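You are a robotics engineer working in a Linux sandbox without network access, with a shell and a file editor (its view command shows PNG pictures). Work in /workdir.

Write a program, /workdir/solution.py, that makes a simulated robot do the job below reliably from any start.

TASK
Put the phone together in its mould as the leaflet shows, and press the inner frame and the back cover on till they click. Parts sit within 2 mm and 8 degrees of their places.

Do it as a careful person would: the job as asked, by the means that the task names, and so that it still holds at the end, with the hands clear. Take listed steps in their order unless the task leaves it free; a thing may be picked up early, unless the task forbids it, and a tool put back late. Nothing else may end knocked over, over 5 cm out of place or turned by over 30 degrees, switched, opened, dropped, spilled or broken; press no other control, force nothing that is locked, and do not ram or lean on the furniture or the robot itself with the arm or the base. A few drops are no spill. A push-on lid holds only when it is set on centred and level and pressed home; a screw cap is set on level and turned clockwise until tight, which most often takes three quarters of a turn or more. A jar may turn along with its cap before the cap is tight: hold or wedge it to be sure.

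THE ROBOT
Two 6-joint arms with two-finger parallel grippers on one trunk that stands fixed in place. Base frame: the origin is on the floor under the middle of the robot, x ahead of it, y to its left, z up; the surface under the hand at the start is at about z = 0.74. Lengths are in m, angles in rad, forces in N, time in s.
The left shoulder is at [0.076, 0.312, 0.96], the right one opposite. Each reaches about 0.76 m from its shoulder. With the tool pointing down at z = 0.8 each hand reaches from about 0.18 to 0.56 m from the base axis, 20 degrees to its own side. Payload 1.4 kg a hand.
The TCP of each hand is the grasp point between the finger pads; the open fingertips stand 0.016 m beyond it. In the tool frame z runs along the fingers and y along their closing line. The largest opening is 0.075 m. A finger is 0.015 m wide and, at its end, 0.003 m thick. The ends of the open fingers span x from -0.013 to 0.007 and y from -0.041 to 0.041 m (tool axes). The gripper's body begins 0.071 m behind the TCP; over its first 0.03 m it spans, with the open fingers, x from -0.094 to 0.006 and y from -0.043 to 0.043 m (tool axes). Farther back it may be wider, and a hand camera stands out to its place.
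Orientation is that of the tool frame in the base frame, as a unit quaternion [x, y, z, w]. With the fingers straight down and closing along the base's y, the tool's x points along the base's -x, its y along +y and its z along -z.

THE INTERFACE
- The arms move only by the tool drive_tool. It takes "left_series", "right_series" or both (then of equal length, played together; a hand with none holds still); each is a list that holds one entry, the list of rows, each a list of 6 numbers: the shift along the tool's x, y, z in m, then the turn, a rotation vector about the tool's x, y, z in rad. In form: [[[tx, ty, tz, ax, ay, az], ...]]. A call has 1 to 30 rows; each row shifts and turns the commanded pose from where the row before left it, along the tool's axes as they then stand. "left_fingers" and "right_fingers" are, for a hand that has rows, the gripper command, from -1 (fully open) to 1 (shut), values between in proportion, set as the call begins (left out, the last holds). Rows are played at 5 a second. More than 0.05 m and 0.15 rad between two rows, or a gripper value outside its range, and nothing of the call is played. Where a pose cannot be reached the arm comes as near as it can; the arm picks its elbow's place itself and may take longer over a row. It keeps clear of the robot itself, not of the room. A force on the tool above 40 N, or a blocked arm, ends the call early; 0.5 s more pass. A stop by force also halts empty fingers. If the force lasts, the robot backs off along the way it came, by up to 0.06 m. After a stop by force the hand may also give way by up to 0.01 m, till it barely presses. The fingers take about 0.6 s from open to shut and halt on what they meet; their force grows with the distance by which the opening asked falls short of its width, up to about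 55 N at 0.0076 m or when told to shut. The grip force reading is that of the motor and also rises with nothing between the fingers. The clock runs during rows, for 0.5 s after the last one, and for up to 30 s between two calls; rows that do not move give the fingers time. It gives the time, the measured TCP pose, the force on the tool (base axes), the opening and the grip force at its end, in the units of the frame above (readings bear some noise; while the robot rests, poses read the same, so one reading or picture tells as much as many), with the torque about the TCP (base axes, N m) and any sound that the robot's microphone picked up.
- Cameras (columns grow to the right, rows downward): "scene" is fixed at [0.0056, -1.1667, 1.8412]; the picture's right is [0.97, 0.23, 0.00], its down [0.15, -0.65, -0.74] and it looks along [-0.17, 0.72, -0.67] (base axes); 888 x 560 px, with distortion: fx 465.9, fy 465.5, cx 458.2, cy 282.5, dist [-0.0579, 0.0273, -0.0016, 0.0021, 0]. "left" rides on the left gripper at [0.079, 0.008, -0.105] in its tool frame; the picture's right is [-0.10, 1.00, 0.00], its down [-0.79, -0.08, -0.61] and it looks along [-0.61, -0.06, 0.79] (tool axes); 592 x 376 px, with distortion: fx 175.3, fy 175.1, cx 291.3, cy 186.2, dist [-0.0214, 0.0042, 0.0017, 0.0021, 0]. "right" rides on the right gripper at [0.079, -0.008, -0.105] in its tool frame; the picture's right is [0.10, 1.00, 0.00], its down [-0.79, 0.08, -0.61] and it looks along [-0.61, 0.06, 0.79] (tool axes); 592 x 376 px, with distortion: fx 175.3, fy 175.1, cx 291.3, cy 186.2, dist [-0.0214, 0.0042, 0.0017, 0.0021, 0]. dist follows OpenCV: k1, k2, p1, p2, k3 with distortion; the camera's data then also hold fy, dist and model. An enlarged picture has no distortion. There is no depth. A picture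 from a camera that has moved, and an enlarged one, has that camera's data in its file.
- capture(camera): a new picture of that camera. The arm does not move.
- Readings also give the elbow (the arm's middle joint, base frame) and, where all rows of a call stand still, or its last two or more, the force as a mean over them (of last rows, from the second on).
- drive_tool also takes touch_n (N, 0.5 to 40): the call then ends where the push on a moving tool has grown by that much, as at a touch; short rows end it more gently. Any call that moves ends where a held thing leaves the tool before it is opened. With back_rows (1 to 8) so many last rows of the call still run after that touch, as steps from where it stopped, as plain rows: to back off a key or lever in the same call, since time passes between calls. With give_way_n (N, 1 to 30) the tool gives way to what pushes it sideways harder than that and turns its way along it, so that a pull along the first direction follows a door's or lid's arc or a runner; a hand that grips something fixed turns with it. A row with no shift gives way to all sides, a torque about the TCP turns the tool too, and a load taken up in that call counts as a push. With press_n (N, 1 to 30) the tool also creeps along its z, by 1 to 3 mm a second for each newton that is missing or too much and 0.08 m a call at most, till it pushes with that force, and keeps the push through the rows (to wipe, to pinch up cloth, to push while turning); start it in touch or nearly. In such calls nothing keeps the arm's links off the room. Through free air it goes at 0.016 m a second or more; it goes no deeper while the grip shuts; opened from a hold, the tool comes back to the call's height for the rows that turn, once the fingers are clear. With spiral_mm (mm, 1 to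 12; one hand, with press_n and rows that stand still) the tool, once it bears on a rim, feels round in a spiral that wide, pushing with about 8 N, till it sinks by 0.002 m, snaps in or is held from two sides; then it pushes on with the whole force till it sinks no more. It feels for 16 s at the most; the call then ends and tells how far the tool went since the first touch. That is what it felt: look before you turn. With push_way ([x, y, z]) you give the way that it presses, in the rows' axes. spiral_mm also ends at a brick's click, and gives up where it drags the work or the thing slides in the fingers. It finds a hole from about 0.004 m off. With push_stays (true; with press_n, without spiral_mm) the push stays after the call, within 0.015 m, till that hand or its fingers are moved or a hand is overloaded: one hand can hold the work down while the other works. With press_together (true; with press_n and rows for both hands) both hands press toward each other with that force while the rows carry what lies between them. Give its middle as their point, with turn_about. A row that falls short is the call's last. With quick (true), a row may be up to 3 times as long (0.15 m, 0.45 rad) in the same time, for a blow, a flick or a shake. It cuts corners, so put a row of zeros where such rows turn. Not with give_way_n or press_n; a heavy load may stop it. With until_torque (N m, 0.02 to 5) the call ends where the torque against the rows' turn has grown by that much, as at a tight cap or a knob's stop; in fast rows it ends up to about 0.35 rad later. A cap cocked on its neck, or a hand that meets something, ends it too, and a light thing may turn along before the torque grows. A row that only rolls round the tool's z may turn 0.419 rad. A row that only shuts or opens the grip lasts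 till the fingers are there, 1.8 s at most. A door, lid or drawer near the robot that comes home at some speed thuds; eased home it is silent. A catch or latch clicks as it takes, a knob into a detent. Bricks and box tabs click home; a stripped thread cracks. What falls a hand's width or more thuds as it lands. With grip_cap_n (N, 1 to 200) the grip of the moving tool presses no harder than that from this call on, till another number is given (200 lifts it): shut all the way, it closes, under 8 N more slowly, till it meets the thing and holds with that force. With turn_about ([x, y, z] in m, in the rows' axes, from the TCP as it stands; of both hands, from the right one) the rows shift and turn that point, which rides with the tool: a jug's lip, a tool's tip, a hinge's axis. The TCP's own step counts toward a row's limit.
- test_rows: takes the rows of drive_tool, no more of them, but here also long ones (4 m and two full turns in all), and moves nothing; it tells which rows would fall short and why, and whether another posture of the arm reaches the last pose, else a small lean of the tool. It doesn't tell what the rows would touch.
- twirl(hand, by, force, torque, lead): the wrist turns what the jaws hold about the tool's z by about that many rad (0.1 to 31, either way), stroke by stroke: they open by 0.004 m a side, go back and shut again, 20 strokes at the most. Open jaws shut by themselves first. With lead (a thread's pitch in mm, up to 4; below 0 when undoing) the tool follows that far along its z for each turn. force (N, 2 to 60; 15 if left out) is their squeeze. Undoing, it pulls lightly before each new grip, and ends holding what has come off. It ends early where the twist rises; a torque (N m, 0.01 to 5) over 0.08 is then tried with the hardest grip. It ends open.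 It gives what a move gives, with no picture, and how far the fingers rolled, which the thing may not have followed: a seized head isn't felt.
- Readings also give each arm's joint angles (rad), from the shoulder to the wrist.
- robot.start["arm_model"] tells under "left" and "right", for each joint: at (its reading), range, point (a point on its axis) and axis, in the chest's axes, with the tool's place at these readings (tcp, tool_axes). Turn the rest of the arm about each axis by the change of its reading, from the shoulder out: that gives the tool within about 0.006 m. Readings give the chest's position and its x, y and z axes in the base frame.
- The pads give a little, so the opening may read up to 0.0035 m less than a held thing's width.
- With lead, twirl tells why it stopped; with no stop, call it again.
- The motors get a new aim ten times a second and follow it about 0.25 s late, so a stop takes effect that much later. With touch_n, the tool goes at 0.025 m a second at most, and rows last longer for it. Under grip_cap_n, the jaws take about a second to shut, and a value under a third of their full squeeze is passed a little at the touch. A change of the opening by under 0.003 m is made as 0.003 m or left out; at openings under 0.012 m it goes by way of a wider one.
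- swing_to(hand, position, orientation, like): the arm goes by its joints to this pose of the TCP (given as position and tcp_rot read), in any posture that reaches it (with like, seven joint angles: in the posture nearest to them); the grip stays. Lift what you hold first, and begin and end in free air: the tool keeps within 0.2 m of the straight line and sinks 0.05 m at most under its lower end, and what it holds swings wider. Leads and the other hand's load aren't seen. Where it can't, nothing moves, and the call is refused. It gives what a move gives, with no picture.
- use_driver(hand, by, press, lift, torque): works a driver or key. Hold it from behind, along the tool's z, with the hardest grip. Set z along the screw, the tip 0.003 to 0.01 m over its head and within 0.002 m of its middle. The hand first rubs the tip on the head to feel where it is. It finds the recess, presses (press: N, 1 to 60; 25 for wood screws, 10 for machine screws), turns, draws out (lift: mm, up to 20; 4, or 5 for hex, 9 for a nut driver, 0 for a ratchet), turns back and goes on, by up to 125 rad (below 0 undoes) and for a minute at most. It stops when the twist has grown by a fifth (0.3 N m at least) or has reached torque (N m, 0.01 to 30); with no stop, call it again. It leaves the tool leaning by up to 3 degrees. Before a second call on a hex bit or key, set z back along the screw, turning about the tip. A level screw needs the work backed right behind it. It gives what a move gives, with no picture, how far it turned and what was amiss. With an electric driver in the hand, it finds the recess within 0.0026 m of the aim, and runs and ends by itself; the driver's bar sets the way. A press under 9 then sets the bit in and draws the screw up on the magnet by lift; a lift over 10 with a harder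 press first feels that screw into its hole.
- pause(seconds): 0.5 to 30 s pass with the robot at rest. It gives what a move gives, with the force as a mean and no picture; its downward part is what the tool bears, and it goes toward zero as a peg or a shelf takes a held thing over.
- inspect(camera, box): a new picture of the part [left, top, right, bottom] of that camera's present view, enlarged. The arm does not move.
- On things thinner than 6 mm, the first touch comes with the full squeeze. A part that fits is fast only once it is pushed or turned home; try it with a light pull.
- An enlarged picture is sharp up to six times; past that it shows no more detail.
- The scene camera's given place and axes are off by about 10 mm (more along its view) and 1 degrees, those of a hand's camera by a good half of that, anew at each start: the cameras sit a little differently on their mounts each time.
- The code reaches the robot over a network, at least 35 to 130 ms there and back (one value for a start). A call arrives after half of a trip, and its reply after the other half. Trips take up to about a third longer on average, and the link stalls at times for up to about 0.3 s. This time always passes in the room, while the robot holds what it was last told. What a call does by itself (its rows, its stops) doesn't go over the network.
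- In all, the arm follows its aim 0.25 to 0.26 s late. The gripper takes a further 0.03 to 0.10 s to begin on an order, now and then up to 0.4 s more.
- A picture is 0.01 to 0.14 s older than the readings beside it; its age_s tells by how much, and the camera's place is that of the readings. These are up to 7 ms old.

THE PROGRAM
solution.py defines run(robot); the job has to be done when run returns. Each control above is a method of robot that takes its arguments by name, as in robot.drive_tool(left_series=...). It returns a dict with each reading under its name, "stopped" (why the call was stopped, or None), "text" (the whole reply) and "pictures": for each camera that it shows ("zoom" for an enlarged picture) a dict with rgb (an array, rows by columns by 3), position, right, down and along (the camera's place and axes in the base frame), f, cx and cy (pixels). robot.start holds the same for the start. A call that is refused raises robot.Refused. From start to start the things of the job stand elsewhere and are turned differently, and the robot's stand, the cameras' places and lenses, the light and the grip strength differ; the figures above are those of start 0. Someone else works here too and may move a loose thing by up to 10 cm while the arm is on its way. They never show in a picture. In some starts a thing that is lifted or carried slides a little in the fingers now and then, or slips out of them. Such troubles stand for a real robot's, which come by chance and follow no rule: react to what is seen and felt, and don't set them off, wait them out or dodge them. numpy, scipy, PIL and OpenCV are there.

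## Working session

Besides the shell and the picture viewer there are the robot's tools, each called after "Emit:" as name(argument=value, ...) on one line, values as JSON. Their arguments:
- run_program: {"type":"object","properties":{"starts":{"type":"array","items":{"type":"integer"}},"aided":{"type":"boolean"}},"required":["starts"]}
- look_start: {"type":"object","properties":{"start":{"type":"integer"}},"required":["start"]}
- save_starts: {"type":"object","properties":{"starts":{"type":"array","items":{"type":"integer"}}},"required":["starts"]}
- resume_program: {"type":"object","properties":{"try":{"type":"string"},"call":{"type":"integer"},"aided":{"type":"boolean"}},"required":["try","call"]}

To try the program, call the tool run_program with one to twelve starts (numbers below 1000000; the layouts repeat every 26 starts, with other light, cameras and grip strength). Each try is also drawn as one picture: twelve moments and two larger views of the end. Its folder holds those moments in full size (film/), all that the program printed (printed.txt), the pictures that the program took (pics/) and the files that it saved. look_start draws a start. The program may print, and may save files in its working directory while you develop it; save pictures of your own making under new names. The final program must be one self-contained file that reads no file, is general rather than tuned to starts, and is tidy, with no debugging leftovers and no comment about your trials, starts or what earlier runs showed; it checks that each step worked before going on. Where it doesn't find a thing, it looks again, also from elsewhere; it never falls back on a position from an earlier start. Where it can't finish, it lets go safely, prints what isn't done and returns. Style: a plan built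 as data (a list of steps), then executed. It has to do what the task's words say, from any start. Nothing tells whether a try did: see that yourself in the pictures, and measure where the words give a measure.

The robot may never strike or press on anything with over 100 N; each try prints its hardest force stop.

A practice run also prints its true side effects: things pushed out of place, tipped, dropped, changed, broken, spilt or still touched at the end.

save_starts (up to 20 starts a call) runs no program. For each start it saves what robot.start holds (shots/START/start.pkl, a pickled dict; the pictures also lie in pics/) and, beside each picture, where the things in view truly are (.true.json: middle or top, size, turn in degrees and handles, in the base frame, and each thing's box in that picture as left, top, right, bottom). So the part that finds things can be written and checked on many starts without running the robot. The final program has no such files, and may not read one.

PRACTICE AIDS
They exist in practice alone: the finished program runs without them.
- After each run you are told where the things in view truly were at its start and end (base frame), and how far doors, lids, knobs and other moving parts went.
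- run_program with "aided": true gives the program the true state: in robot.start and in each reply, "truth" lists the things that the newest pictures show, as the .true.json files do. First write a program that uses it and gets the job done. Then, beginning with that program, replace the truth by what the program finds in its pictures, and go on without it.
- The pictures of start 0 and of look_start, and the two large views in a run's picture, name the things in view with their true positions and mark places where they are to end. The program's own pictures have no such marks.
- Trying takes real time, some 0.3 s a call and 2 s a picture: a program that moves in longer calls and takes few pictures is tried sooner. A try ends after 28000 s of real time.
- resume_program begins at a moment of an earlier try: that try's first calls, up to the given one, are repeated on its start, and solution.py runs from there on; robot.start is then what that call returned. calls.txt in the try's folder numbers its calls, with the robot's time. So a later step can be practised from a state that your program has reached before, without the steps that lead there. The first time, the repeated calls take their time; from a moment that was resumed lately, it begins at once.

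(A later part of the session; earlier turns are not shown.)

```bash
cd /workdir; cat src/00_head.py src/10_edges.py src/20_models.py
```

```text
"""Puts the phone together in its mould, in the order of the leaflet.

The arms' readings are too coarse for pockets with 0.3 mm of play, so every pose that matters is
measured by fitting edge models of the mould, the parts and the fingers to hand camera pictures.
Lengths are in mm and angles in rad. The work frame has x along the mat and z up; its origin is
over the mat's middle, level with the top of the mould's plate.
"""
import functools
import itertools
from dataclasses import dataclass, replace

import cv2
import numpy as np
from scipy.ndimage import gaussian_filter1d
from scipy.spatial import ConvexHull
from scipy.spatial.transform import Rotation

DEG = np.pi / 180
DICE = np.random.default_rng(0)


# ---------------------------------------------------------------- poses as 4 x 4 matrices

def pose(shift=(0, 0, 0), turn=(0, 0, 0)):
    T = np.eye(4)
    T[:3, :3] = cv2.Rodrigues(np.array(turn, float))[0]
    T[:3, 3] = shift
    return T


def flat(x, y, z, yaw=0.0):
    return pose((x, y, z), (0, 0, yaw))


def from_axes(axes, origin):
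    u, _, vt = np.linalg.svd(np.array(axes, float).T)
    T = np.eye(4)
    T[:3, :3], T[:3, 3] = u @ vt, origin
    return T


def inv(T):
    S = np.eye(4)
    S[:3, :3] = T[:3, :3].T
    S[:3, 3] = -T[:3, :3].T @ T[:3, 3]
    return S


def carry(T, points):
    return np.asarray(points, float) @ T[:3, :3].T + T[:3, 3]


def twist(T):
    """The shift and the rotation vector of a pose."""
    return np.r_[T[:3, 3], Rotation.from_matrix(T[:3, :3]).as_rotvec()]


def yaw_of(T):
    return np.arctan2(T[1, 0], T[0, 0])


def wrap(angle, period=2 * np.pi):
    return (angle + period / 2) % period - period / 2


def unit(v):
    return v / np.maximum(np.linalg.norm(v, axis=-1, keepdims=True), 1e-9)


def about(T, point, turn):
    """The pose T, turned by a rotation vector about a point."""
    return pose(point) @ pose(turn=turn) @ pose(-np.asarray(point, float)) @ T


# ---------------------------------------------------------------- edge models

# How the colour changes on leaving a shape, as weights of red, green and blue.
# ANY takes any change, and STROKE is the middle of a thin white line.
DARK, BRIGHT, WARM, COOL, RED, GREEN, ANY, STROKE = range(8)
CUES = np.array([[1, 1, 1], [-1, -1, -1], [-1.8, 0, 1.5], [1.8, 0, -1.5], [-1.5, 1.5, 1], [1, -2, 1.5], [0, 0, 0],
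                 [3, 2, 0]], np.float32) / 3


@dataclass
class Edges:
    """Samples along outlines. Each has three corners of its cross-section, of which the
    outermost as seen from the camera makes the edge."""
    corners: np.ndarray
    normals: np.ndarray
    tangents: np.ndarray
    cues: np.ndarray

    def __add__(self, other):
        return Edges(*(np.concatenate(pair) for pair in zip(vars(self).values(), vars(other).values())))

    def __getitem__(self, keep):
        return Edges(*(column[keep] for column in vars(self).values()))

    @property
    def radius(self):
        return np.linalg.norm(self.corners[:, 0, :2], axis=1).max()

    def thinned(self, count):
        return self[np.unique(np.linspace(0, len(self.cues) - 1, count).astype(int))]

    def moved(self, T):
        return Edges(carry(T, self.corners), self.normals @ T[:3, :3].T, self.tangents @ T[:3, :3].T, self.cues)

    def seen_from(self, eye):
        outward = np.einsum("nkc,nc->nk", unit(self.corners - eye), self.normals)
        return self.corners[np.arange(len(outward)), outward.argmax(1)]


def edges(points, normals, section, cue):
    """section: (outward offset, height) of the corners of the outline's cross-section."""
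    section = np.array((list(section) * 3)[:3], float)
    normals = np.c_[normals, np.zeros(len(normals))]
    corners = np.c_[points, np.zeros(len(points))][:, None] + normals[:, None] * section[None, :, :1]
    corners[..., 2] = section[:, 1]
    return Edges(corners, normals, np.cross(normals, (0, 0, 1)), np.full(len(points), cue))


def line(a, b, normal, section, cue, step=1.5):
    count = max(2, int(np.hypot(b[0] - a[0], b[1] - a[1]) / step) + 1)
    return edges(np.linspace(a, b, count), np.tile(normal, (count, 1)), section, cue)


def rect(x, y, w, h, section, cue, trim=0.8, step=1.5, sides="NSEW", hole=False):
    found = []
    for side in sides:
        n = np.array({"N": (0, 1), "S": (0, -1), "E": (1, 0), "W": (-1, 0)}[side], float)
        middle = np.array([x, y]) + n * (w / 2, h / 2)
        half = np.abs(n[::-1]) * (w / 2 - trim, h / 2 - trim)
        found.append(line(middle - half, middle + half, -n if hole else n, section, cue, step))
    return join(found)


def patch(x0, x1, y0, y1, section, cue, trim=0.8, step=1.2, sides="NSEW"):
    return rect((x0 + x1) / 2, (y0 + y1) / 2, x1 - x0, y1 - y0, section, cue, trim, step, sides)


def disc(x, y, diameter, section, cue, count=20):
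    a = np.arange(count) * 2 * np.pi / count
    normals = np.c_[np.cos(a), np.sin(a)]
    return edges((x, y) + normals * diameter / 2, normals, section, cue)


def ridge(a, b, normal, count):
    """A dark edge in space from a to b, without its very ends."""
    points = np.linspace(a, b, count + 2)[1:-1]
    tangent = unit(np.subtract(b, a))
    normal = unit(normal - tangent * (tangent @ normal))
    return Edges(np.stack([points] * 3, 1), np.tile(normal, (count, 1)), np.tile(tangent, (count, 1)),
                 np.full(count, DARK))


def join(items):
    items = list(items)
    return sum(items[1:], items[0])


def area(x0, x1, y0, y1, z, count=4):
    return np.array([(x, y, z) for x in np.linspace(x0, x1, count) for y in np.linspace(y0, y1, count)])


def ring(w, h, z, count=5):
    points = area(-w / 2, w / 2, -h / 2, h / 2, z, count)
    return points[np.isclose(np.abs(points[:, :2]), (w / 2, h / 2)).any(1)]


def block(x, y, w, h, z0, z1):
    """A box as half-spaces: rows (n, d) with n . p + d <= 0 inside."""
    return np.array([[1, 0, 0, -x - w / 2], [-1, 0, 0, x - w / 2], [0, 1, 0, -y - h / 2],
                     [0, -1, 0, y - h / 2], [0, 0, 1, -z1], [0, 0, -1, z0]], float)


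def hull(points):
    return np.unique(ConvexHull(points).equations.round(6), axis=0)


def placed(solids, T):
    back = inv(T)
    return [solid @ back for solid in solids]


def lift_over(points, blocks, beside, above):
    """How far the points have to rise to clear upright blocks by these margins."""
    blocks = np.array(blocks)
    outside = blocks[..., :3] @ points.T + blocks[..., 3:]
    return np.where(outside[:, :4].max(1) < beside, above - outside[:, 4], 0).max()


def hidden(points, eye, solids, margin=0.3):
    """Which points have one of the convex solids between them and the eye."""
    rays = eye - points
    blocked = np.zeros(len(points), bool)
    for solid in solids:
        height = points @ solid[:, :3].T + solid[:, 3] - margin
        rate = rays @ solid[:, :3].T
        t = -height / np.where(np.abs(rate) < 1e-9, 1e-9, rate)
        enter = np.where(rate < 0, t, 0).max(1).clip(0)
        leave = np.where(rate >= 0, t, 1).min(1)
        blocked |= enter < leave
    return blocked


# ---------------------------------------------------------------- fitting models to pictures

def likeness(rgb, colour):
    """From 0 to 1, how well pixels go with a colour, allowing for shade and colour cast."""
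    total, due = rgb.sum(-1) + 40, sum(colour) + 40
    tint = ((rgb + 13) / total[..., None] - (np.array(colour) + 13) / due) / 0.13
    return np.exp(-0.5 * ((tint ** 2).sum(-1) + (np.log(total / due) / 0.7) ** 2)).astype(np.float32)


class Picture:
    """A picture without distortion; points are given in the camera's frame."""

    def __init__(self, data):
        self.f, self.centre = data["f"], np.array([data["cx"], data["cy"]])
        self.rgb = np.asarray(data["rgb"], np.float32)
        self.size = np.array(self.rgb.shape[1::-1])

    def project(self, points):
        return self.centre + self.f * points[..., :2] / np.maximum(points[..., 2:], 1e-3)

    def shows(self, points, border=0.0):
        uv = self.project(points)
        return (points[..., 2] > 20) & (uv >= border).all(-1) & (uv <= self.size - 1 - border).all(-1)

    def sample(self, uv, blur=0.0):
        rgb = cv2.GaussianBlur(self.rgb, (0, 0), blur) if blur else self.rgb
        flat_uv = uv.reshape(len(uv), -1, 2).astype(np.float32)
        colours = cv2.remap(rgb, flat_uv, None, cv2.INTER_LINEAR, borderMode=cv2.BORDER_REPLICATE)
        return colours.reshape(uv.shape[:-1] + (3,))


class Probe:
    """The colour steps across a model's edges in one picture, within reach (mm) of where they are due."""
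    STEP = 0.5

    def __init__(self, picture, points, model, T, reach):
        seen = carry(T, points)
        uv = picture.project(seen)
        along = unit(picture.project(carry(T, points + 0.1 * model.tangents)) - uv)
        across = along[:, ::-1] * (1, -1)
        outward = picture.project(carry(T, points + 0.1 * model.normals)) - uv
        across *= np.sign((outward * across).sum(1, keepdims=True))
        self.scale, self.endwise = picture.f / seen[:, 2], np.abs(model.normals[:, 0]) > 0.7
        towards = (np.c_[across, -(across * seen[:, :2]).sum(1) / seen[:, 2]] * self.scale[:, None]) @ T[:3, :3]
        # How far (px) each sample moves across its edge with a shift or turn of the model in its own frame.
        self.slopes = np.c_[towards, np.cross(points, towards)]
        self.reach = np.maximum(reach * self.scale, 1.5)
        count = int(np.ceil((min(self.reach.max(), 120) + 3) / self.STEP))
        self.offsets = np.arange(-count, count + 1) * self.STEP
        spots = uv[:, None] + self.offsets[:, None] * across[:, None]
        colours = sum(picture.sample(spots + k * along[:, None]) for k in (-2, -1, 0, 1, 2)) / 5
        change = gaussian_filter1d(colours, 1.3, axis=1, order=1, mode="nearest") / self.STEP
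        self.rise = np.where(model.cues[:, None] == ANY, np.sqrt((change ** 2).mean(2)),
                             np.einsum("nkc,nc->nk", change, CUES[model.cues]))
        strokes = model.cues == STROKE
        self.rise[strokes] = -gaussian_filter1d(self.rise[strokes], 1.3, axis=1, order=1, mode="nearest") / self.STEP
        self.contrast = self.rise / (gaussian_filter1d(colours.mean(2), 4, axis=1, mode="nearest") + 15)
        self.contrast[((spots < 1) | (spots > picture.size - 2)).any(2)] = 0

    def matches(self):
        """For each sample the offset (px) of the best step, and whether there is a clear one."""
        rows = np.arange(len(self.scale))
        peak = np.zeros_like(self.rise, bool)
        peak[:, 1:-1] = (self.rise[:, 1:-1] > self.rise[:, :-2]) & (self.rise[:, 1:-1] >= self.rise[:, 2:])
        away = np.abs(self.offsets) / self.reach[:, None]
        worth = np.where(peak & (away <= 1), np.minimum(self.contrast, 0.25) * (1 - 0.5 * away), 0)
        best = worth.argmax(1).clip(1, len(self.offsets) - 2)
        before, at, after = (self.rise[rows, best + k] for k in (-1, 0, 1))
        fine = np.clip((before - after) / np.minimum(2 * (before - 2 * at + after), -1e-6), -0.5, 0.5)
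        return self.offsets[best] + fine * self.STEP, (worth[rows, best] > 0.02) & (at > 1.5)

    def support(self, moves):
        """For each of a cloud of small moves of the model (rows of twists), how well its samples then lie on steps."""
        shifts = moves @ self.slopes.T / self.STEP
        width = 2 * int(np.median(shifts.std(0)) / 5 + 1) + 1
        worth = np.minimum(self.contrast / 0.08, 1).clip(0).astype(np.float32)
        worth = cv2.blur(cv2.dilate(worth, np.ones((1, width), np.uint8)), (width, 1))
        worth -= worth.mean(1, keepdims=True)
        columns = np.rint(shifts + len(self.offsets) // 2).astype(int).clip(0, len(self.offsets) - 1)
        return worth[np.arange(len(self.scale)), columns].sum(1)


@dataclass
class Fit:
    """A pose, the share and the count of edge samples that bear it out, and its covariance."""
    T: np.ndarray
    share: float = 0.0
    count: int = 0
    doubt: np.ndarray = None


def covariance(doubt):
    return np.diag(np.square(doubt)) if np.ndim(doubt) == 1 else doubt


def narrowing(reach, least=0.45):
    """The reaches for a fit that begins with this one."""
    return [*np.geomspace(max(reach, 0.8), least, int(np.log(max(reach, 0.8) / least) / 0.45) + 2), least]


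@dataclass
class Sight:
    """Pictures from one place. T takes the frame in which models are posed to the camera's frame;
    solids, in the camera's frame, may hide them."""
    pictures: list
    T: np.ndarray
    solids: list

    @property
    def eye(self):
        return inv(self.T)[:3, 3]

    def probes(self, model, T, reach):
        T = self.T @ T
        points = model.seen_from(inv(T)[:3, 3])
        free = ~hidden(carry(T, points), np.zeros(3), self.solids)
        made = []
        for picture in sorted(self.pictures, key=lambda p: -p.f):
            inside = free & picture.shows(carry(T, points), 4)
            if inside.any():
                made.append(Probe(picture, points[inside], model[inside], T, reach))
                free &= ~inside
        return made

    def search(self, model, T, doubt):
        """Tries poses within the doubt of T at random, and closes in on one in which many of the model's edges are met."""
        doubt, move = 1.5 * covariance(doubt), np.zeros(6)
        spread = np.sqrt(np.diag(doubt))
        found = self.probes(model.thinned(250), T, 3 * (spread[:3].max() + spread[3:].max() * model.radius))
        for count in (4000, 2000, 1200, 800, 800) if found else ():
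            moves = DICE.multivariate_normal(move, doubt, count, check_valid="ignore")
            best = moves[np.argsort(sum(p.support(moves) for p in found))[-30:]]
            move, doubt = best[-8:].mean(0), 1.3 * np.cov(best.T)
        return T @ pose(move[:3], move[3:])

    def seek(self, model, T, doubt, reach, grain=0.1, shift=0.0):
        """The best of a few fits that begin with a search, which goes farther than the doubt by a shift in the model's plane."""
        wider = covariance(doubt) + covariance([shift, shift, 0, 0, 0, 0])
        return max((self.fit(model, self.search(model, T, wider), doubt, narrowing(reach), T, grain) for _ in range(5)),
                   key=lambda found: found.count)

    def fit(self, model, T, doubt, reaches=(1.2, 0.7, 0.4), prior=None, grain=0.1):
        """Refines the pose T of a model. doubt: how far it may lie from the prior pose (T if none is given),
        along and about the model's axes. grain (mm): how little a single sample is to be trusted."""
        prior, doubt = T if prior is None else prior, covariance(doubt)
        stiffness = np.linalg.inv(doubt)
        for reach in reaches:
            found = self.probes(model, T, reach)
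            if not found:
                return Fit(prior, doubt=doubt)
            offsets, clear = (np.concatenate(x) for x in zip(*(p.matches() for p in found)))
            slopes = np.concatenate([p.slopes for p in found])
            scale = np.concatenate([p.scale for p in found])
< truncated lines 360-363 >
...e, 0.5)
                weights = clear / (1 + miss ** 2) ** 2 / noise ** 2 / 4
                normal = slopes.T @ (slopes * weights[:, None]) + stiffness
                move = np.linalg.solve(normal, slopes.T @ (weights * offsets) - stiffness @ strayed)
            T = T @ pose(move[:3], move[3:])
        met = clear & (np.abs(offsets - slopes @ move) < np.maximum(0.2 * scale, 0.7))
        # A model that lies off along one of its axes still meets all its edges that run that way.
        endwise = np.concatenate([p.endwise for p in found])
        poorer = min((met[kind].sum() + 5) / (kind.sum() + 5) for kind in (endwise, ~endwise))
        return Fit(T, min(met.mean(), 1.25 * poorer), int(met.sum()), np.linalg.inv(normal))

    def top_view(self, middle, half, z, scale):
        """A square of the plane at height z as seen from above, and where in it something is seen."""
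        steps = np.arange(-half, half + 1) / scale
        x, y = np.meshgrid(middle[0] + steps, middle[1] + steps)
        points = carry(self.T, np.dstack([x, y, np.full_like(x, z)]))
        view, seen = np.zeros(x.shape + (3,), np.float32), np.zeros(x.shape, bool)
        for picture in sorted(self.pictures, key=lambda p: p.f):
            inside = picture.shows(points, 1)
            if inside.any():
                blur = max(0.4 * picture.f / np.median(points[inside, 2]) / scale, 0.3)
                view[inside] = picture.sample(picture.project(points), blur)[inside]
                seen |= inside
        coarse = points[::4, ::4]
        blocked = hidden(coarse.reshape(-1, 3), np.zeros(3), self.solids, 1.5).reshape(coarse.shape[:2])
        seen &= ~np.kron(blocked, np.ones((4, 4), bool))[:len(x), :len(x)]
        return view, cv2.erode(seen.astype(np.uint8), np.ones((5, 5), np.uint8))

    def locate(self, model, paint, middle, reach, z, yaws, scale):
        """The few level poses at height z, within reach of middle, in which a model's edges and its paint (pairs of
        a colour and points) are best met, the best first. scale (px/mm) sets how nearly they have to be met."""
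        model, eye = model.thinned(70), self.eye
        level = z + model.corners[..., 2].mean()
        inner, margin = int(reach * scale), int((model.radius + 8) * scale) + 1
        view, seen = self.top_view(middle, inner + margin, level, scale)
        size = 2 * inner + 1
        light = cv2.GaussianBlur(view.mean(2), (0, 0), 2.5) + 15
        slope = [cv2.Sobel(view, -1, *d) * (seen / light / 8)[..., None] for d in ((1, 0), (0, 1))]
        painted = [likeness(view, colour) * seen / len(points) / len(paint) for colour, points in paint]

        @functools.lru_cache(None)
        def steps(cue, way):
            c, s = np.cos(way * np.pi / 12), np.sin(way * np.pi / 12)
            across, along = c * slope[0] + s * slope[1], c * slope[1] - s * slope[0]
            if cue == ANY:
                step = np.sqrt((across ** 2).mean(2)) - np.sqrt((along ** 2).mean(2))
            else:
                step = across @ CUES[cue] - np.abs(along @ CUES[cue])
            met = cv2.dilate((step / (step.clip(0) + 0.04)).clip(0).astype(np.float32), np.ones((2, 2), np.uint8))
            return (met - 0.5 * cv2.blur(met, (13, 13))) / len(model.cues)

        def window(layer, point):
            ray = point - eye
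            spot = (eye + ray * (level - eye[2]) / ray[2])[:2] - middle
            u, v = np.rint(spot * scale + margin + 0.25).astype(int).clip(0, 2 * margin)
            return layer[v:v + size, u:u + size]

        scores = []
        for yaw in yaws:
            T = flat(*middle, z, yaw)
            posed = model.moved(T)
            ways = np.rint(np.arctan2(posed.normals[:, 1], posed.normals[:, 0]) * 12 / np.pi).astype(int) % 24
            scores.append(sum(window(steps(*kind), p) for p, *kind in zip(posed.seen_from(eye), posed.cues, ways))
                          + sum(window(layer, p) for layer, (_, ps) in zip(painted, paint) for p in carry(T, ps)))
        best, turns, found = np.max(scores, 0).astype(np.float32) / 2, np.argmax(scores, 0), []
        for _ in range(3):
            _, top, _, (u, v) = cv2.minMaxLoc(best)
            found.append(Fit(flat(*(middle + (np.array([u, v]) - inner) / scale), z, yaws[turns[v, u]]), top))
            cv2.circle(best, (u, v), int(model.radius * scale / 2) + 2, 0, -1)
        return found


# ---------------------------------------------------------------- the phone

TABLE, MAT, PEDESTAL, FLOOR, RIB_TOP, RIM_TOP, GUIDE_TOP = -13.0, -10.0, -3.2, 2.0, 3.8, 4.5, 10.0
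PLAY = 0.3
BLUE, METAL, BLACK = (15, 75, 170), (150, 158, 172), (36, 38, 44)
CORNERS = list(itertools.product((-1, 1), repeat=2))


@dataclass(eq=False)
class Part:
    """A part's frame has its origin in the middle of its underside."""
    name: str
    size: tuple
    place: tuple
    paint: list
    marks: Edges           # the edges that show against any ground
    outline: Edges = None  # those that its pocket hides
    symmetry: int = 1      # how many of its turns look alike; 0 for all
    ribs: str = ""         # the sides on which its pocket's rib stands free
    holds: list = None     # what it can be taken by, the best first: x, y, length, width, the fingertips' height, top
    bulk: tuple = None     # where it has its full height: x, y, length, width
    top: tuple = None      # a point on which it can be pushed
    proud: float = 0.0     # how far it stands above its place till it is pressed on
    hover: float = 2.2     # how far above its place it is let go, if the fingers have room
    shy: tuple = (0, 0)    # the side of its place on which it is least likely to catch on something

    def __post_init__(self):
        self.holds = self.holds or [(0, 0, *self.size[:2], 0.45, self.size[2])]
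        self.top = self.top or (0, 0, self.size[2])
        self.edges, self.small = self.marks + self.outline if self.outline else self.marks, max(self.size) < 20
        self.seat, self.solid = flat(*self.place), block(*(self.bulk or (0, 0, *self.size[:2])), 0, self.size[2])

    def box(self, margin=0.0):
        w, h = np.array(self.size[:2]) / 2 + margin
        return np.r_[area(-w, w, -h, h, 0, 2), area(-w, w, -h, h, self.size[2], 2)]


def logic_board():
    shields = [patch(-2.9, 13, *span, [(0, 3.5)], ANY) for span in ((4.6, 16.4), (-17.4, 1.4))]
    plugs = [patch(-13.5, -11.75, *span, [(0, 2.55)], WARM, 0.5, sides="NSE") for span in ((7.5, 14.65), (-4.55, 2.65))]
    return Part("logic board", (30, 39, 3.5), (45, -11, FLOOR),
                [((45, 95, 65), area(-13, -5, -18, 18, 1)), (METAL, area(-1, 11, -15, 14, 3))],
                join(shields + plugs), rect(0, 0, 30, 39, [(0, 0.5), (0, 1.3)], GREEN, 2),
                ribs="NE", holds=[(0, 0, 30, 39, -0.35, 1.3)], bulk=(5, -0.5, 16, 34), top=(3, -4, 3.5))


def charging_board():
    marks = (patch(-11.9, -0.75, 5.05, 10.95, [(0, 1.4), (0, 3.9)], DARK, step=0.7, sides="NSE")
             + patch(-12, -5.2, -11.9, -4.35, [(0, 1.4), (0, 3.9)], ANY, 1.5, 0.7, "NSE"))
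    return Part("charging board", (24, 28, 4), (-59, 16.5, FLOOR),
                [((190, 140, 50), area(1, 10, -12, 12, 1)), (BLACK, area(-10, -2, 6.5, 9.5, 4, 2))],
                marks, rect(0, 0, 24, 28, [(0, 0.5), (0, 1.2)], WARM, 2, 1),
                ribs="S", holds=[(0, 0, 24, 28, -0.25, 1.3)], bulk=(-6.5, -0.6, 11, 23), top=(3, 0, 1.3))


def camera(name, width, height, can, lens, x, y, ribs):
    marks = (disc(0, 0, lens, [(0, can + 0.2), (0, height)], DARK, 32)
             + rect(0, 0, width - 0.2, width - 0.2, [(0, can)], ANY, step=width / 14))
    return Part(name, (width, width, height), (x, y, FLOOR),
                [(BLACK, ring(0.58 * lens, 0.58 * lens, height, 3)), (METAL, ring(0.78 * width, 0.78 * width, can, 2))],
                marks, symmetry=4, ribs=ribs, holds=[(0, 0, width, width, can / 2 - 1.5, can)])


def sounder(name, size, height, plate, x, y):
    return Part(name, (*size, height), (x, y, FLOOR),
                [(BLACK, ring(*np.add(size, plate) / 2, height)), (METAL, ring(*np.multiply(plate, 0.6), height, 3))],
                rect(0, 0, *plate, [(0, height)], BRIGHT, 1.3, sum(plate) / 35),
                rect(0, 0, *size, [(0, 0.4), (0, height - 0.4)], DARK, 1.2, sum(size) / 30), symmetry=2, ribs="N")


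def motor():
    return Part("motor", (10, 10, 4), (-59, -4.7, FLOOR), [((145, 35, 35), area(-2, 2, -2, 2, 4))],
                disc(0, 0, 7.6, [(0, 4)], RED, 32) + disc(0, 0, 10.05, [(0, 3.55)], ANY, 32), symmetry=0, ribs="EW")


def battery():
    marks = patch(-5.37, 25, -22.5, -13.44, [(0, 3.95)], BRIGHT) + rect(33, 9, 4, 36, [(0, 4)], WARM, 0, 1, "W")
    outline = (rect(-2, 0, 66, 55.6, [(0, 0.3), (0, 3.7)], DARK, 2, 2, "NSW")
               + rect(33, 0, 4, 56, [(0, 0), (0, 4)], WARM, 2, 2, "E"))
    return Part("battery", (70, 56, 4), (-8, 0, FLOOR),
                [(BLACK, area(-31, 27, -9, 24, 4)), ((190, 165, 50), area(33, 33, 0, 25, 4))], marks, outline)


def inner_frame():
    contacts = [rect(x, y, 3.25, 2.3, [(0, 4.5)], WARM, 0.5, 1) for x in (-67.85, -49.9, 67.55) for y in (-5.8, -25.8)]
    outline = (rect(0, 0, 149.1, 67.5, [(0, 1.4), (0, 3.95), (-0.7, 4.3)], DARK, 9, 3)
               + rect(-7.5, 0, 73.4, 64.9, [(0, 4), (0, 4.1)], WARM, 7, 3, "EW", True))
    return Part("inner frame", (150, 68, 4.5), (0, 0, 3.5),
                [((42, 48, 90), np.r_[area(-71, -48, 0, 28, 4.5), area(31, 70, 5, 9, 4.5)]),
                 ((105, 112, 150), area(38, 55, -21, -2, 4.5))],
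                join(contacts) + patch(34.65, 58.7, -24.85, 1.17, [(0, 4.5)], BRIGHT), outline,
                holds=[(0, 0, 150, 68, 0.8, 4.5), (51.9, 0, 45.4, 20, 0.35, 4.5)], top=(35, 5, 4.5), proud=1.3, hover=4.2,
                shy=(-0.7, -0.7))


def back_cover():
    marks = (patch(34.67, 72.4, 9.68, 30.4, [(0, 1.5), (0, 3.4)], ANY, 4.5)
             + disc(45, 21, 9, [(0, 3.6)], BRIGHT) + disc(63.5, 21, 12.15, [(0, 3.6)], BRIGHT)
             + rect(0, 0, 150, 68, [(0, 0), (0, 1.5)], WARM, 9, 2.5))
    return Part("back cover", (150, 68, 1.5), (0, 0, 7.5),
                [((200, 105, 60), area(-68, 68, -28, 4, 1.5, 5)), (BLACK, area(53, 55, 12, 29, 3.4, 3))], marks,
                holds=[(0, 0, 150, 68, -1.5, 1.5), (53.5, 17.5, 36, 5, 1.7, 3.5)], proud=1.3)


LOUDSPEAKER = sounder("loudspeaker", (24, 19), 4.4, (15.05, 13.5), -59, -21.5)
INNER_PARTS = [
    logic_board(), charging_board(),
    camera("large camera", 15, 5.4, 3.85, 11.95, 63.5, 21, "SW"),
    camera("small camera", 11, 5.05, 3.6, 8.3, 45, 21, "NSEW"),
    sounder("earpiece", (8.5, 15), 4, (5.35, 10.55), 67.5, -21),
    camera("selfie camera", 8, 4.1, 2.9, 5.45, 67.5, -3.5, "NS"),
    motor(), LOUDSPEAKER, battery(),
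]
FRAME, COVER = LIDS = [inner_frame(), back_cover()]
PARTS = INNER_PARTS + LIDS
GUIDES = [solid for a, b in CORNERS for solid in (block(69 * a, 37.3 * b, 24.6, 6, 0, GUIDE_TOP),
                                                  block(78.3 * a, 28.8 * b, 6, 23, 0, GUIDE_TOP))]
WALLS = ([block(0, 0, 184, 102, MAT, 0), block(0, 0, 150, 68, 0, RIB_TOP)]
         + [block(0, 33 * side, 150, 2, 0, RIM_TOP) for side in (-1, 1)]
         + [block(74 * side, 0, 2, 68, 0, RIM_TOP) for side in (-1, 1)])
GROUND = [block(0, 0, 480, 270, TABLE, MAT), block(0, 0, 4000, 4000, TABLE - 20, TABLE)]


def guide_edges():
    wall, found = [(0, 0), (0, GUIDE_TOP)], []
    for a, b in CORNERS:
        found += [line((58 * a, 40.3 * b), (79 * a, 40.3 * b), (0, b), wall, DARK, 2),
                  line((81.3 * a, 18.5 * b), (81.3 * a, 38 * b), (a, 0), wall, DARK, 2),
                  line((56.7 * a, 37.3 * b), (56.7 * a, 39.5 * b), (-a, 0), wall, DARK, 1),
                  line((78.3 * a, 17.4 * b), (80.5 * a, 17.4 * b), (0, -b), wall, DARK, 1)]
    return join(found)


def chassis_edges(filled):
    """The edges that the chassis shows with these parts in it."""
    found = [rect(-8, 16 * side, 60, 9, [(0, FLOOR + 0.05)], BRIGHT, step=2) for side in (-1, 1)]
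    found.append(rect(0, 0, 150, 68, [(0, 0), (0, RIM_TOP - 0.8), (-0.7, RIM_TOP - 0.1)], DARK, trim=20, step=2.5))
    for part in INNER_PARTS:
        box = (*part.place[:2], part.size[0] + 2 * PLAY, part.size[1] + 2 * PLAY)
        step = 1.2 + part.size[0] / 40
        if part not in filled:
            found.append(rect(*box, [(0, FLOOR), (0, FLOOR + 1.3), (-0.6, RIB_TOP)], DARK, 1.2, step, hole=True))
        if part.ribs:
            found.append(rect(*box, [(1, FLOOR), (1, RIB_TOP)], DARK, 0.5, step, part.ribs))
    return join(found)


PLATE = rect(0, 0, 184, 102, [(-0.87, -0.2), (-0.1, -0.97)], WARM, trim=8, step=2.5)
MOULD = PLATE + guide_edges()
PLATE_PAINT = [(METAL, ring(172, 92, 0)), (BLUE, ring(205, 122, MAT))]
MAT_EDGE = rect(0, 0, 479.8, 269.7, [(0, -11.9), (0, -10.7)], COOL, trim=10, step=3)
RULER = edges(np.c_[np.linspace(-220, 220, 89), np.full(89, -126)], np.tile((1, 0), (89, 1)), [(0, MAT - 0.1)], STROKE)
MAT_PAINT = [(BLUE, ring(440, 230, MAT, 7)), (BLUE, ring(360, 160, MAT))]


# ---------------------------------------------------------------- the hand, in the tool's frame

TIP, WIDEST = 16.0, 75.0
FACE, FRONT, BACK = 5.05, 7.0, -8.0    # the x of a finger's front as it is seen, and of its pad's two edges
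DOWN = pose(turn=(0, np.pi, 0))
# Cross-sections of a finger: z, the x of its back, its thickness.
FINGER = np.array([(TIP, -6.52, 2.69), (-11.7, -29.7, 7.53), (-30, -45, 14.95), (-71, -80, 32)])


def finger_corners(opening, side, section):
    z, back, thickness = FINGER[section]
    pad = opening / 2 + 0.13
    return np.array([(x, side * y, z) for x in (FACE, back) for y in (pad, pad + thickness)])


def finger_edges(opening):
    found = []
    for side in (-1, 1):
        tip, knee, root = (finger_corners(opening, side, k) for k in range(3))
        outward = np.array([0.0, side, 0])
        found += [ridge(tip[1], knee[1], outward, 20), ridge(knee[1], root[1], outward, 20),
                  ridge(tip[0], tip[1], np.array([0.5, 0, 1]), 6),
                  ridge(tip[0], tip[2], -outward, 10), ridge(tip[2], knee[2], -outward, 20)]
    return join(found)


def finger_points(closed, opened):
    """Points of the space that the fingers' ends sweep between two openings."""
    points = []
    for z in TIP - np.array([0, 1.5, 3, 5, 8, 12, 20]):
        back, thickness = (np.interp(-z, -FINGER[:, 0], FINGER[:, k]) for k in (1, 2))
        points.append(area(min(back, BACK), FRONT, closed / 2, opened / 2 + thickness, z, 5))
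    return np.concatenate(points + [p * (1, -1, 1) for p in points])


def hand_solids(opening):
    fingers = [hull(np.r_[finger_corners(opening, side, k), finger_corners(opening, side, k + 1)])
               for side in (-1, 1) for k in range(3)]
    return fingers + [block(-44, 0, 100, 90, -200, -71)]


def camera_mount(side):
    s = 1 if side == "right" else -1
    return from_axes([[0.0967 * s, 0.9953, 0], [-0.7871, 0.0768 * s, -0.6121], [-0.6092, 0.0588 * s, 0.7908]],
                     (79, -7.4 * s, -104.75))
```

```bash
cd /workdir; cat src/30_kin.py src/40_arm.py
```

```text
# ---------------------------------------------------------------- kinematics

class Chain:
    """The six joints of an arm, as its readings describe them."""
    JOINTS = [0, 1, 3, 4, 5, 6]

    def __init__(self, start, side):
        model = start["arm_model"][side]
        chest = pose(1000 * np.array(start["chest position"]))
        self.zero = np.array(model["at"])[self.JOINTS]
        self.low, self.high = np.array(model["range"])[self.JOINTS].T
        self.points = carry(chest, 1000 * np.array(model["point"])[self.JOINTS])
        self.axes = unit(np.array(model["axis"])[self.JOINTS])
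        self.tool = chest @ from_axes(model["tool_axes"], 1000 * np.array(model["tcp"]))

    def links(self, q):
        T, frames = np.eye(4), []
        for point, axis, angle in zip(self.points, self.axes, q - self.zero):
            step = pose(turn=axis * angle)
            step[:3, 3] = point - step[:3, :3] @ point
            T = T @ step
            frames.append(T)
        return np.array(frames)

    def forward(self, q):
        return self.links(q)[-1] @ self.tool

    def with_slopes(self, q):
        """The tool's pose, and its shift and turn (base axes) for each joint."""
        frames = self.links(q)
        T = frames[-1] @ self.tool
        axes = np.einsum("nij,nj->ni", frames[:, :3, :3], self.axes)
        points = np.einsum("nij,nj->ni", frames[:, :3, :3], self.points) + frames[:, :3, 3]
        return T, np.r_[np.cross(axes, T[:3, 3] - points).T, axes.T]

    def guess(self, T):
        """A posture with the elbow up from which to solve for T."""
        out = T[:2, 3] - self.points[0, :2]
        bearing, way = np.arctan2(out[1], out[0]), np.sign(self.axes[0, 2])
        return np.array([bearing * way, 0.9, 1.2, 1.0, np.pi / 2, wrap(bearing - yaw_of(T) - np.pi) * way])

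    def solve(self, goal, q=None):
        """Joint angles for a tool pose, or None if it is out of reach."""
        q = self.guess(goal) if q is None else np.array(q, float)
        weights = np.array([1, 1, 1, 200, 200, 200])
        for _ in range(25):
            T, slopes = self.with_slopes(q)
            turn = cv2.Rodrigues(goal[:3, :3] @ T[:3, :3].T)[0].ravel()
            miss = np.r_[goal[:3, 3] - T[:3, 3], turn] * weights
            if np.abs(miss).max() < 0.005:
                return q
            slopes = slopes * weights[:, None]
            step = np.linalg.solve(slopes.T @ slopes + np.eye(6), slopes.T @ miss)
            q = q + step / max(1, np.abs(step).max() / 0.4)
        return None

    def room(self, q):
        """How far (rad) a posture is from the joints' ends and from a stretched elbow."""
        return -1.0 if q is None else min((q - self.low).min(), (self.high - q).min(), q[2] - 0.3)


class Errors:
    """The way in which an arm's true pose in the work frame differs from its readings: the joints' offsets,
    their sag under the arm's weight, the camera's skew about the fingertips, and the work frame's place."""
    OFFSET, SAG, SKEW, WORK = slice(0, 6), slice(6, 12), slice(12, 14), slice(14, 18)
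    DOUBT = np.r_[[1.2 * DEG] * 5, 4 * DEG, [0.8 * DEG] * 6, [0.5 * DEG] * 2, 20, 20, 3, 5 * DEG]
    SHIFTED = np.r_[np.zeros(14), 1.5, 1.5, 0, 0.1 * DEG]
    BACKLASH = np.array([0.1, 0.05, 0.05, 0.05, 0.05, 0.05]) * DEG

    def __init__(self, chain, work):
        self.chain, self.work, self.last = chain, work, None
        self.x = np.zeros(len(self.DOUBT))

    def frame(self, x=None):
        return self.work @ flat(*(self.x if x is None else x)[self.WORK])

    def offsets(self, q, x):
        return x[self.OFFSET] + x[self.SAG] * self.chain.with_slopes(q)[1][2] / 400

    def skew(self, x):
        return about(np.eye(4), (0, 0, TIP), (*x[self.SKEW], 0))

    def tool(self, q, x=None):
        x = self.x if x is None else x
        return inv(self.frame(x)) @ self.chain.forward(q + self.offsets(q, x)) @ self.skew(x)

    def posture(self, T):
        """The joint readings at which the tool truly has the pose T, or None."""
        true = self.chain.solve(self.frame() @ T @ inv(self.skew(self.x)))
        if true is None:
            return None
        return true - self.offsets(true - self.offsets(true, self.x), self.x)

    def drift(self, q):
        """How far the errors may have changed on the way since the last sighting."""
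        way = np.zeros(6) if self.last is None else np.abs(q - self.last)
        self.last = q
        return np.r_[self.BACKLASH + 0.25 * DEG * np.sqrt(way + 0.3 * way.max()), np.zeros(len(self.x) - 6)]


class Belief:
    """One Kalman filter for the errors of the arms and the poses of the things on the bench."""

    def __init__(self):
        self.P, self.slots, self.poses = np.zeros((0, 0)), {}, {}

    def reset(self, member, doubt):
        if member not in self.slots:
            self.slots[member] = slice(len(self.P), len(self.P) + len(doubt))
            self.P = np.pad(self.P, (0, len(doubt)))
        self.P[self.slots[member]] = self.P[:, self.slots[member]] = 0
        self.blur(member, doubt)

    def blur(self, member, doubt):
        self.P[self.slots[member], self.slots[member]] += covariance(doubt)

    def put(self, thing, T, doubt):
        self.poses[thing] = T
        self.reset(thing, doubt)

    def expect(self, arm, thing):
        """The covariance of a thing's pose as seen from an arm's tool."""
        def seen(x):
            return inv(arm.errors.tool(arm.q, x)) @ self.poses[thing]
        x = arm.errors.x
        back, self.H = inv(seen(x)), np.zeros((6, len(self.P)))
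        self.H[:, self.slots[arm]] = np.array([twist(back @ seen(x + e)) for e in 1e-5 * np.eye(len(x))]).T / 1e-5
        self.H[:, self.slots[thing]] = np.eye(6)
        return self.H @ self.P @ self.H.T

    def learn(self, arm, thing, seen, doubt):
        """Takes in the thing's pose as seen from the tool, and the doubt to which the expected one has shrunk."""
        before = self.H @ self.P @ self.H.T
        gain = self.P @ self.H.T @ np.linalg.inv(before)
        for _ in range(3):
            change = gain @ twist(inv(self.poses[thing]) @ arm.tool @ seen)
            for member, slot in self.slots.items():
                if member in self.poses:
                    self.poses[member] = self.poses[member] @ pose(*change[slot].reshape(2, 3))
                else:
                    member.errors.x = member.errors.x + change[slot]
        self.P = self.P - gain @ (before - doubt) @ gain.T
        self.P = (self.P + self.P.T) / 2

# ---------------------------------------------------------------- one arm with its camera

class Trouble(Exception):
    """A step has not gone as it should; the text tells how."""


class Setback(Trouble):
    """The inner frame or the back cover has to come off again."""


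class Arm:
    """Moves by joint angles. A joint sticks till its aim leads it by its slack, and comes to rest a little by chance."""
    STIFFNESS = np.array([80, 80, 80, 10, 10, 10]) * 1000.0    # N mm / rad
    SLACK = np.array([0.33, 1.0, 0.44, 0.56, 0.56, 0.38]) * DEG
    ROW = np.array([1000, 1000, 1000, 1, 1, 1])

    def __init__(self, robot, side, work):
        self.robot, self.side = robot, side
        self.chain = Chain(robot.start, side)
        self.errors = Errors(self.chain, work)
        self.mount, self.lens = camera_mount(side), robot.start["pictures"][side]
        self.clicks, self.calibrated, self.sighted = 0, False, False
        self.read(robot.start)
        self.take_aim()

    # -- readings

    def read(self, reply):
        """Takes the joint angles that agree best with the rounded readings of the angles and the pose."""
        angles = np.array(reply[self.side + "_joint angles"])[Chain.JOINTS]
        T, slopes = self.chain.with_slopes(angles)
        turn = Rotation.from_quat(reply[self.side + "_tcp_rot"]) * Rotation.from_matrix(T[:3, :3].T)
        miss = np.r_[1000 * np.array(reply[self.side + "_position"]) - T[:3, 3], turn.as_rotvec(), np.zeros(6)]
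        noise = np.repeat([0.1, 0.0007, 0.0006], [3, 3, 6])
        self.q = angles + np.linalg.lstsq(np.r_[slopes, np.eye(6)] / noise[:, None], miss / noise, rcond=None)[0]
        self.opening = 1000 * reply[self.side + "_grip_width"]
        self.listen(reply)

    def listen(self, reply):
        """Counts the catches that have snapped in, less those that have popped out."""
        heard = str(reply.get("heard"))
        self.clicks += heard.count("snap") - heard.count("pop")

    @property
    def tool(self):
        return self.errors.tool(self.q)

    @property
    def tip(self):
        return carry(self.tool, (0, 0, TIP))

    def room(self, T):
        return self.chain.room(self.errors.posture(T))

    def strain(self, T, bend=0.85):
        """How awkward a pose is: the straighter the elbow, the less sure is the hand. It should bend by so much."""
        q = self.errors.posture(T)
        room = self.chain.room(q)
        return np.inf if room < 0.03 else 3 / (q[2] - 0.2) + 50 * max(bend - q[2], 0) + 10 * max(0.15 - room, 0)

    def within_reach(self, T):
        """The pose T, leaning outward about the fingertips as far as it takes to be in reach."""
        tip = carry(T, (0, 0, TIP))
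        out = tip - carry(inv(self.errors.frame()), self.chain.points[0])
        axis = unit(np.cross(out, (0, 0, 1)))
        leaning = (about(T, tip, axis * tilt) for tilt in np.arange(0, 40, 1.5) * DEG)
        return next((S for S in leaning if self.room(S) > 0), T)

    # -- moving

    def take_aim(self):
        """Sets the commanded pose afresh, to where the arm is; rows only add to it."""
        self.command = T = self.chain.forward(self.q)
        self.bias, self.bias_doubt = np.zeros(6), 2.0
        self.read(self.robot.swing_to(hand=self.side, position=(T[:3, 3] / 1000).tolist(),
                                      orientation=Rotation.from_matrix(T[:3, :3]).as_quat().tolist(),
                                      like=np.insert(self.q, 2, 0).tolist()))

    def play(self, rows, **options):
        for first in range(0, len(rows), 30):
            reply = self.robot.drive_tool(**{self.side + "_series": [rows[first:first + 30]]}, **options)
            self.read(reply)
            if reply["stopped"]:
                self.take_aim()
                raise Trouble(f"the {self.side} arm was stopped: {reply['stopped']}")

    def drive(self, aims):
        """Plays aims for the joints. The rows are rounded as the robot rounds them, so that they add up exactly."""
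        rows = []
        for aim in aims:
            target = self.chain.forward(aim)
            whole = twist(inv(self.command) @ target)
            for left in range(int(max(np.linalg.norm(whole[:3]) / 45, np.linalg.norm(whole[3:]) / 0.14)) + 1, 0, -1):
                row = (twist(inv(self.command) @ target) / left / self.ROW).round(4)
                self.command = self.command @ pose(*(row * self.ROW).reshape(2, 3))
                rows.append(row.tolist())
        self.play(rows)

    def follow(self, postures, free=True):
        """Leads the joints through postures and leaves their aims in the middle of their slack.
        A move that ends in free air also tells what bias the aims need."""
        here, lead, aims = self.q, np.zeros(6), []
        for q in postures:
            last, lead = lead, np.where(np.abs(q - here) > 1e-5, np.sign(q - here) * self.SLACK, lead)
            aims += [here + lead] * bool((last != lead).any() and np.abs(q - here).max() < 2 * DEG) + [q + lead]
            here = q
        self.bias_doubt += 0.02 + 2 * np.abs(here - self.q).max()
        self.drive(np.array(aims + [here + lead, here]) + self.bias)
        if free and np.abs(here - self.q).max() > 3 * DEG:
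            self.take_aim()
        elif free:
            self.bias_doubt /= 1 + self.bias_doubt
            self.bias = np.clip(self.bias + self.bias_doubt * (here - self.q), -1.5 * DEG, 1.5 * DEG)

    def posture(self, T):
        q = self.errors.posture(T)
        if self.chain.room(q) < -0.1:
            raise Trouble(f"the {self.side} arm cannot reach {T[:3, 3].round()}")
        return q

    def path(self, start, goal, step, arch=0.0):
        """Postures from one to another, with the tool's height changing evenly, but for an arch over the way."""
        ends = [self.chain.forward(q) for q in (start, goal)]
        change = twist(inv(ends[0]) @ ends[1])
        count = int(max(np.linalg.norm(change[:3]) / step, np.abs(goal - start).max() / 0.11)) + 1
        postures, arch = [], min(arch * np.linalg.norm(change[:3]), 20)
        for share in np.arange(1, count) / count:
            q = start + share * (goal - start)
            T = self.chain.forward(q)
            T[2, 3] = ends[0][2, 3] + share * (ends[1][2, 3] - ends[0][2, 3]) + arch * np.sqrt(np.sin(np.pi * share))
            level = self.chain.solve(T, q)
            postures.append(q if level is None else level)
        return postures + [goal]

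    def go(self, *poses, step=25.0, arch=0.0, free=True):
        """Moves the tool through poses in the work frame."""
        postures = [self.q]
        for T in poses:
            postures += self.path(postures[-1], self.posture(T), step, arch)
        last = postures[-1] - postures[-2]
        ease = [postures[-1] - share * last for share in (0.4, 0.12)] if step > 8 else []
        self.follow(postures[1:-1] + ease + postures[-1:], free)

    def hop(self, T):
        """Comes down on a pose from 8 mm above it, with every joint sliding, always the same way."""
        goal, way = self.posture(T), np.array([0, 0, -0.7, 0, 0.6, 0.5]) * DEG
        slopes = self.chain.with_slopes(goal)[1][:3]
        way[[0, 1, 3]] = np.linalg.solve(slopes[:, [0, 1, 3]], (0, 0, 8) - slopes @ way)
        self.follow([(self.q + goal + way) / 2] + [goal + share * way for share in (1, 1, 0.75, 0.5, 0.25, 0)])

    def push(self, point, forces):
        """From a touch, bears on a point with one force (work frame) after the other. A click skips to the last force."""
        start, clicks, frame = self.q, self.clicks, self.errors.frame()
        T, slopes = self.chain.with_slopes(start + self.errors.offsets(start, self.errors.x))
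        lever, last = carry(frame, point) - T[:3, 3], start
        for index, force in enumerate(np.array(forces) @ frame[:3, :3].T, 1):
            if self.clicks == clicks or index == len(forces):
                aim = start + slopes.T @ np.r_[force, np.cross(lever, force)] / self.STIFFNESS
                self.drive(np.r_[np.linspace(last, aim, 5)[1:], [aim, aim]] + self.bias)
                last = aim

    def fingers(self, opening):
        """Sets the opening; one just short of the widest is avoided, as the fingers make no small steps. The cap on
        the grip stays while they open, so that a part gets no last hard squeeze."""
        opening = WIDEST if opening > WIDEST - 3.5 else opening
        if abs(opening - self.opening) > 0.5:
            cap = {"grip_cap_n": 200} if opening < self.opening else {}
            self.play([[0] * 6], **{self.side + "_fingers": 1 - 2 * opening / WIDEST}, **cap)

    def grip(self, forces):
        """Shuts the fingers with one force after the other."""
        for force in forces:
            self.play([[0] * 6], **{self.side + "_fingers": 1}, grip_cap_n=force)

    # -- looking

    def picture(self, points, margin=4):
        """An enlarged picture of points in the camera's frame, as far as they are in view."""
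        height, width = self.lens["rgb"].shape[:2]
        size = np.array([width, height])
        uv = (self.lens["cx"], self.lens["cy"]) + self.lens["f"] * points[:, :2] / points[:, 2:].clip(1)
        low, high = (uv.min(0) - margin).clip(0, size), (uv.max(0) + margin).clip(0, size)
        half = size / 2 * np.clip(((high - low) / size).max(), 1 / 6, 1)
        middle = ((low + high) / 2).clip(half, size - half)
        box = np.rint(np.r_[middle - half, middle + half]).astype(int).tolist()
        reply = self.robot.inspect(camera=self.side, box=box)
        self.listen(reply)
        return Picture(reply["pictures"]["zoom"])

    def in_view(self, points):
        """Which points in the camera's frame the picture shows."""
        height, width = self.lens["rgb"].shape[:2]
        return (np.abs(points[:, :2]) * self.lens["f"] < points[:, 2:] * (width / 2, height / 2)).all(1)

    @property
    def solids(self):
        return placed(hand_solids(self.opening), inv(self.mount))

    def calibrate(self):
        """Finds how the camera sits from where it sees the fingers."""
        found = Fit(inv(camera_mount(self.side)), doubt=covariance([5, 5, 5, 0.008, 0.008, 0.008]))
        for opening in (WIDEST, 36):
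            self.fingers(opening)
            model, prior = finger_edges(self.opening), found
            sight = Sight([self.picture(carry(prior.T, model.corners[:, 0]), 20 if opening > 50 else 4)], np.eye(4), [])
            found = sight.seek(model, prior.T, prior.doubt, 1.5)
            if found.share < 0.6:
                return False
        self.mount = inv(found.T)
        return True
```

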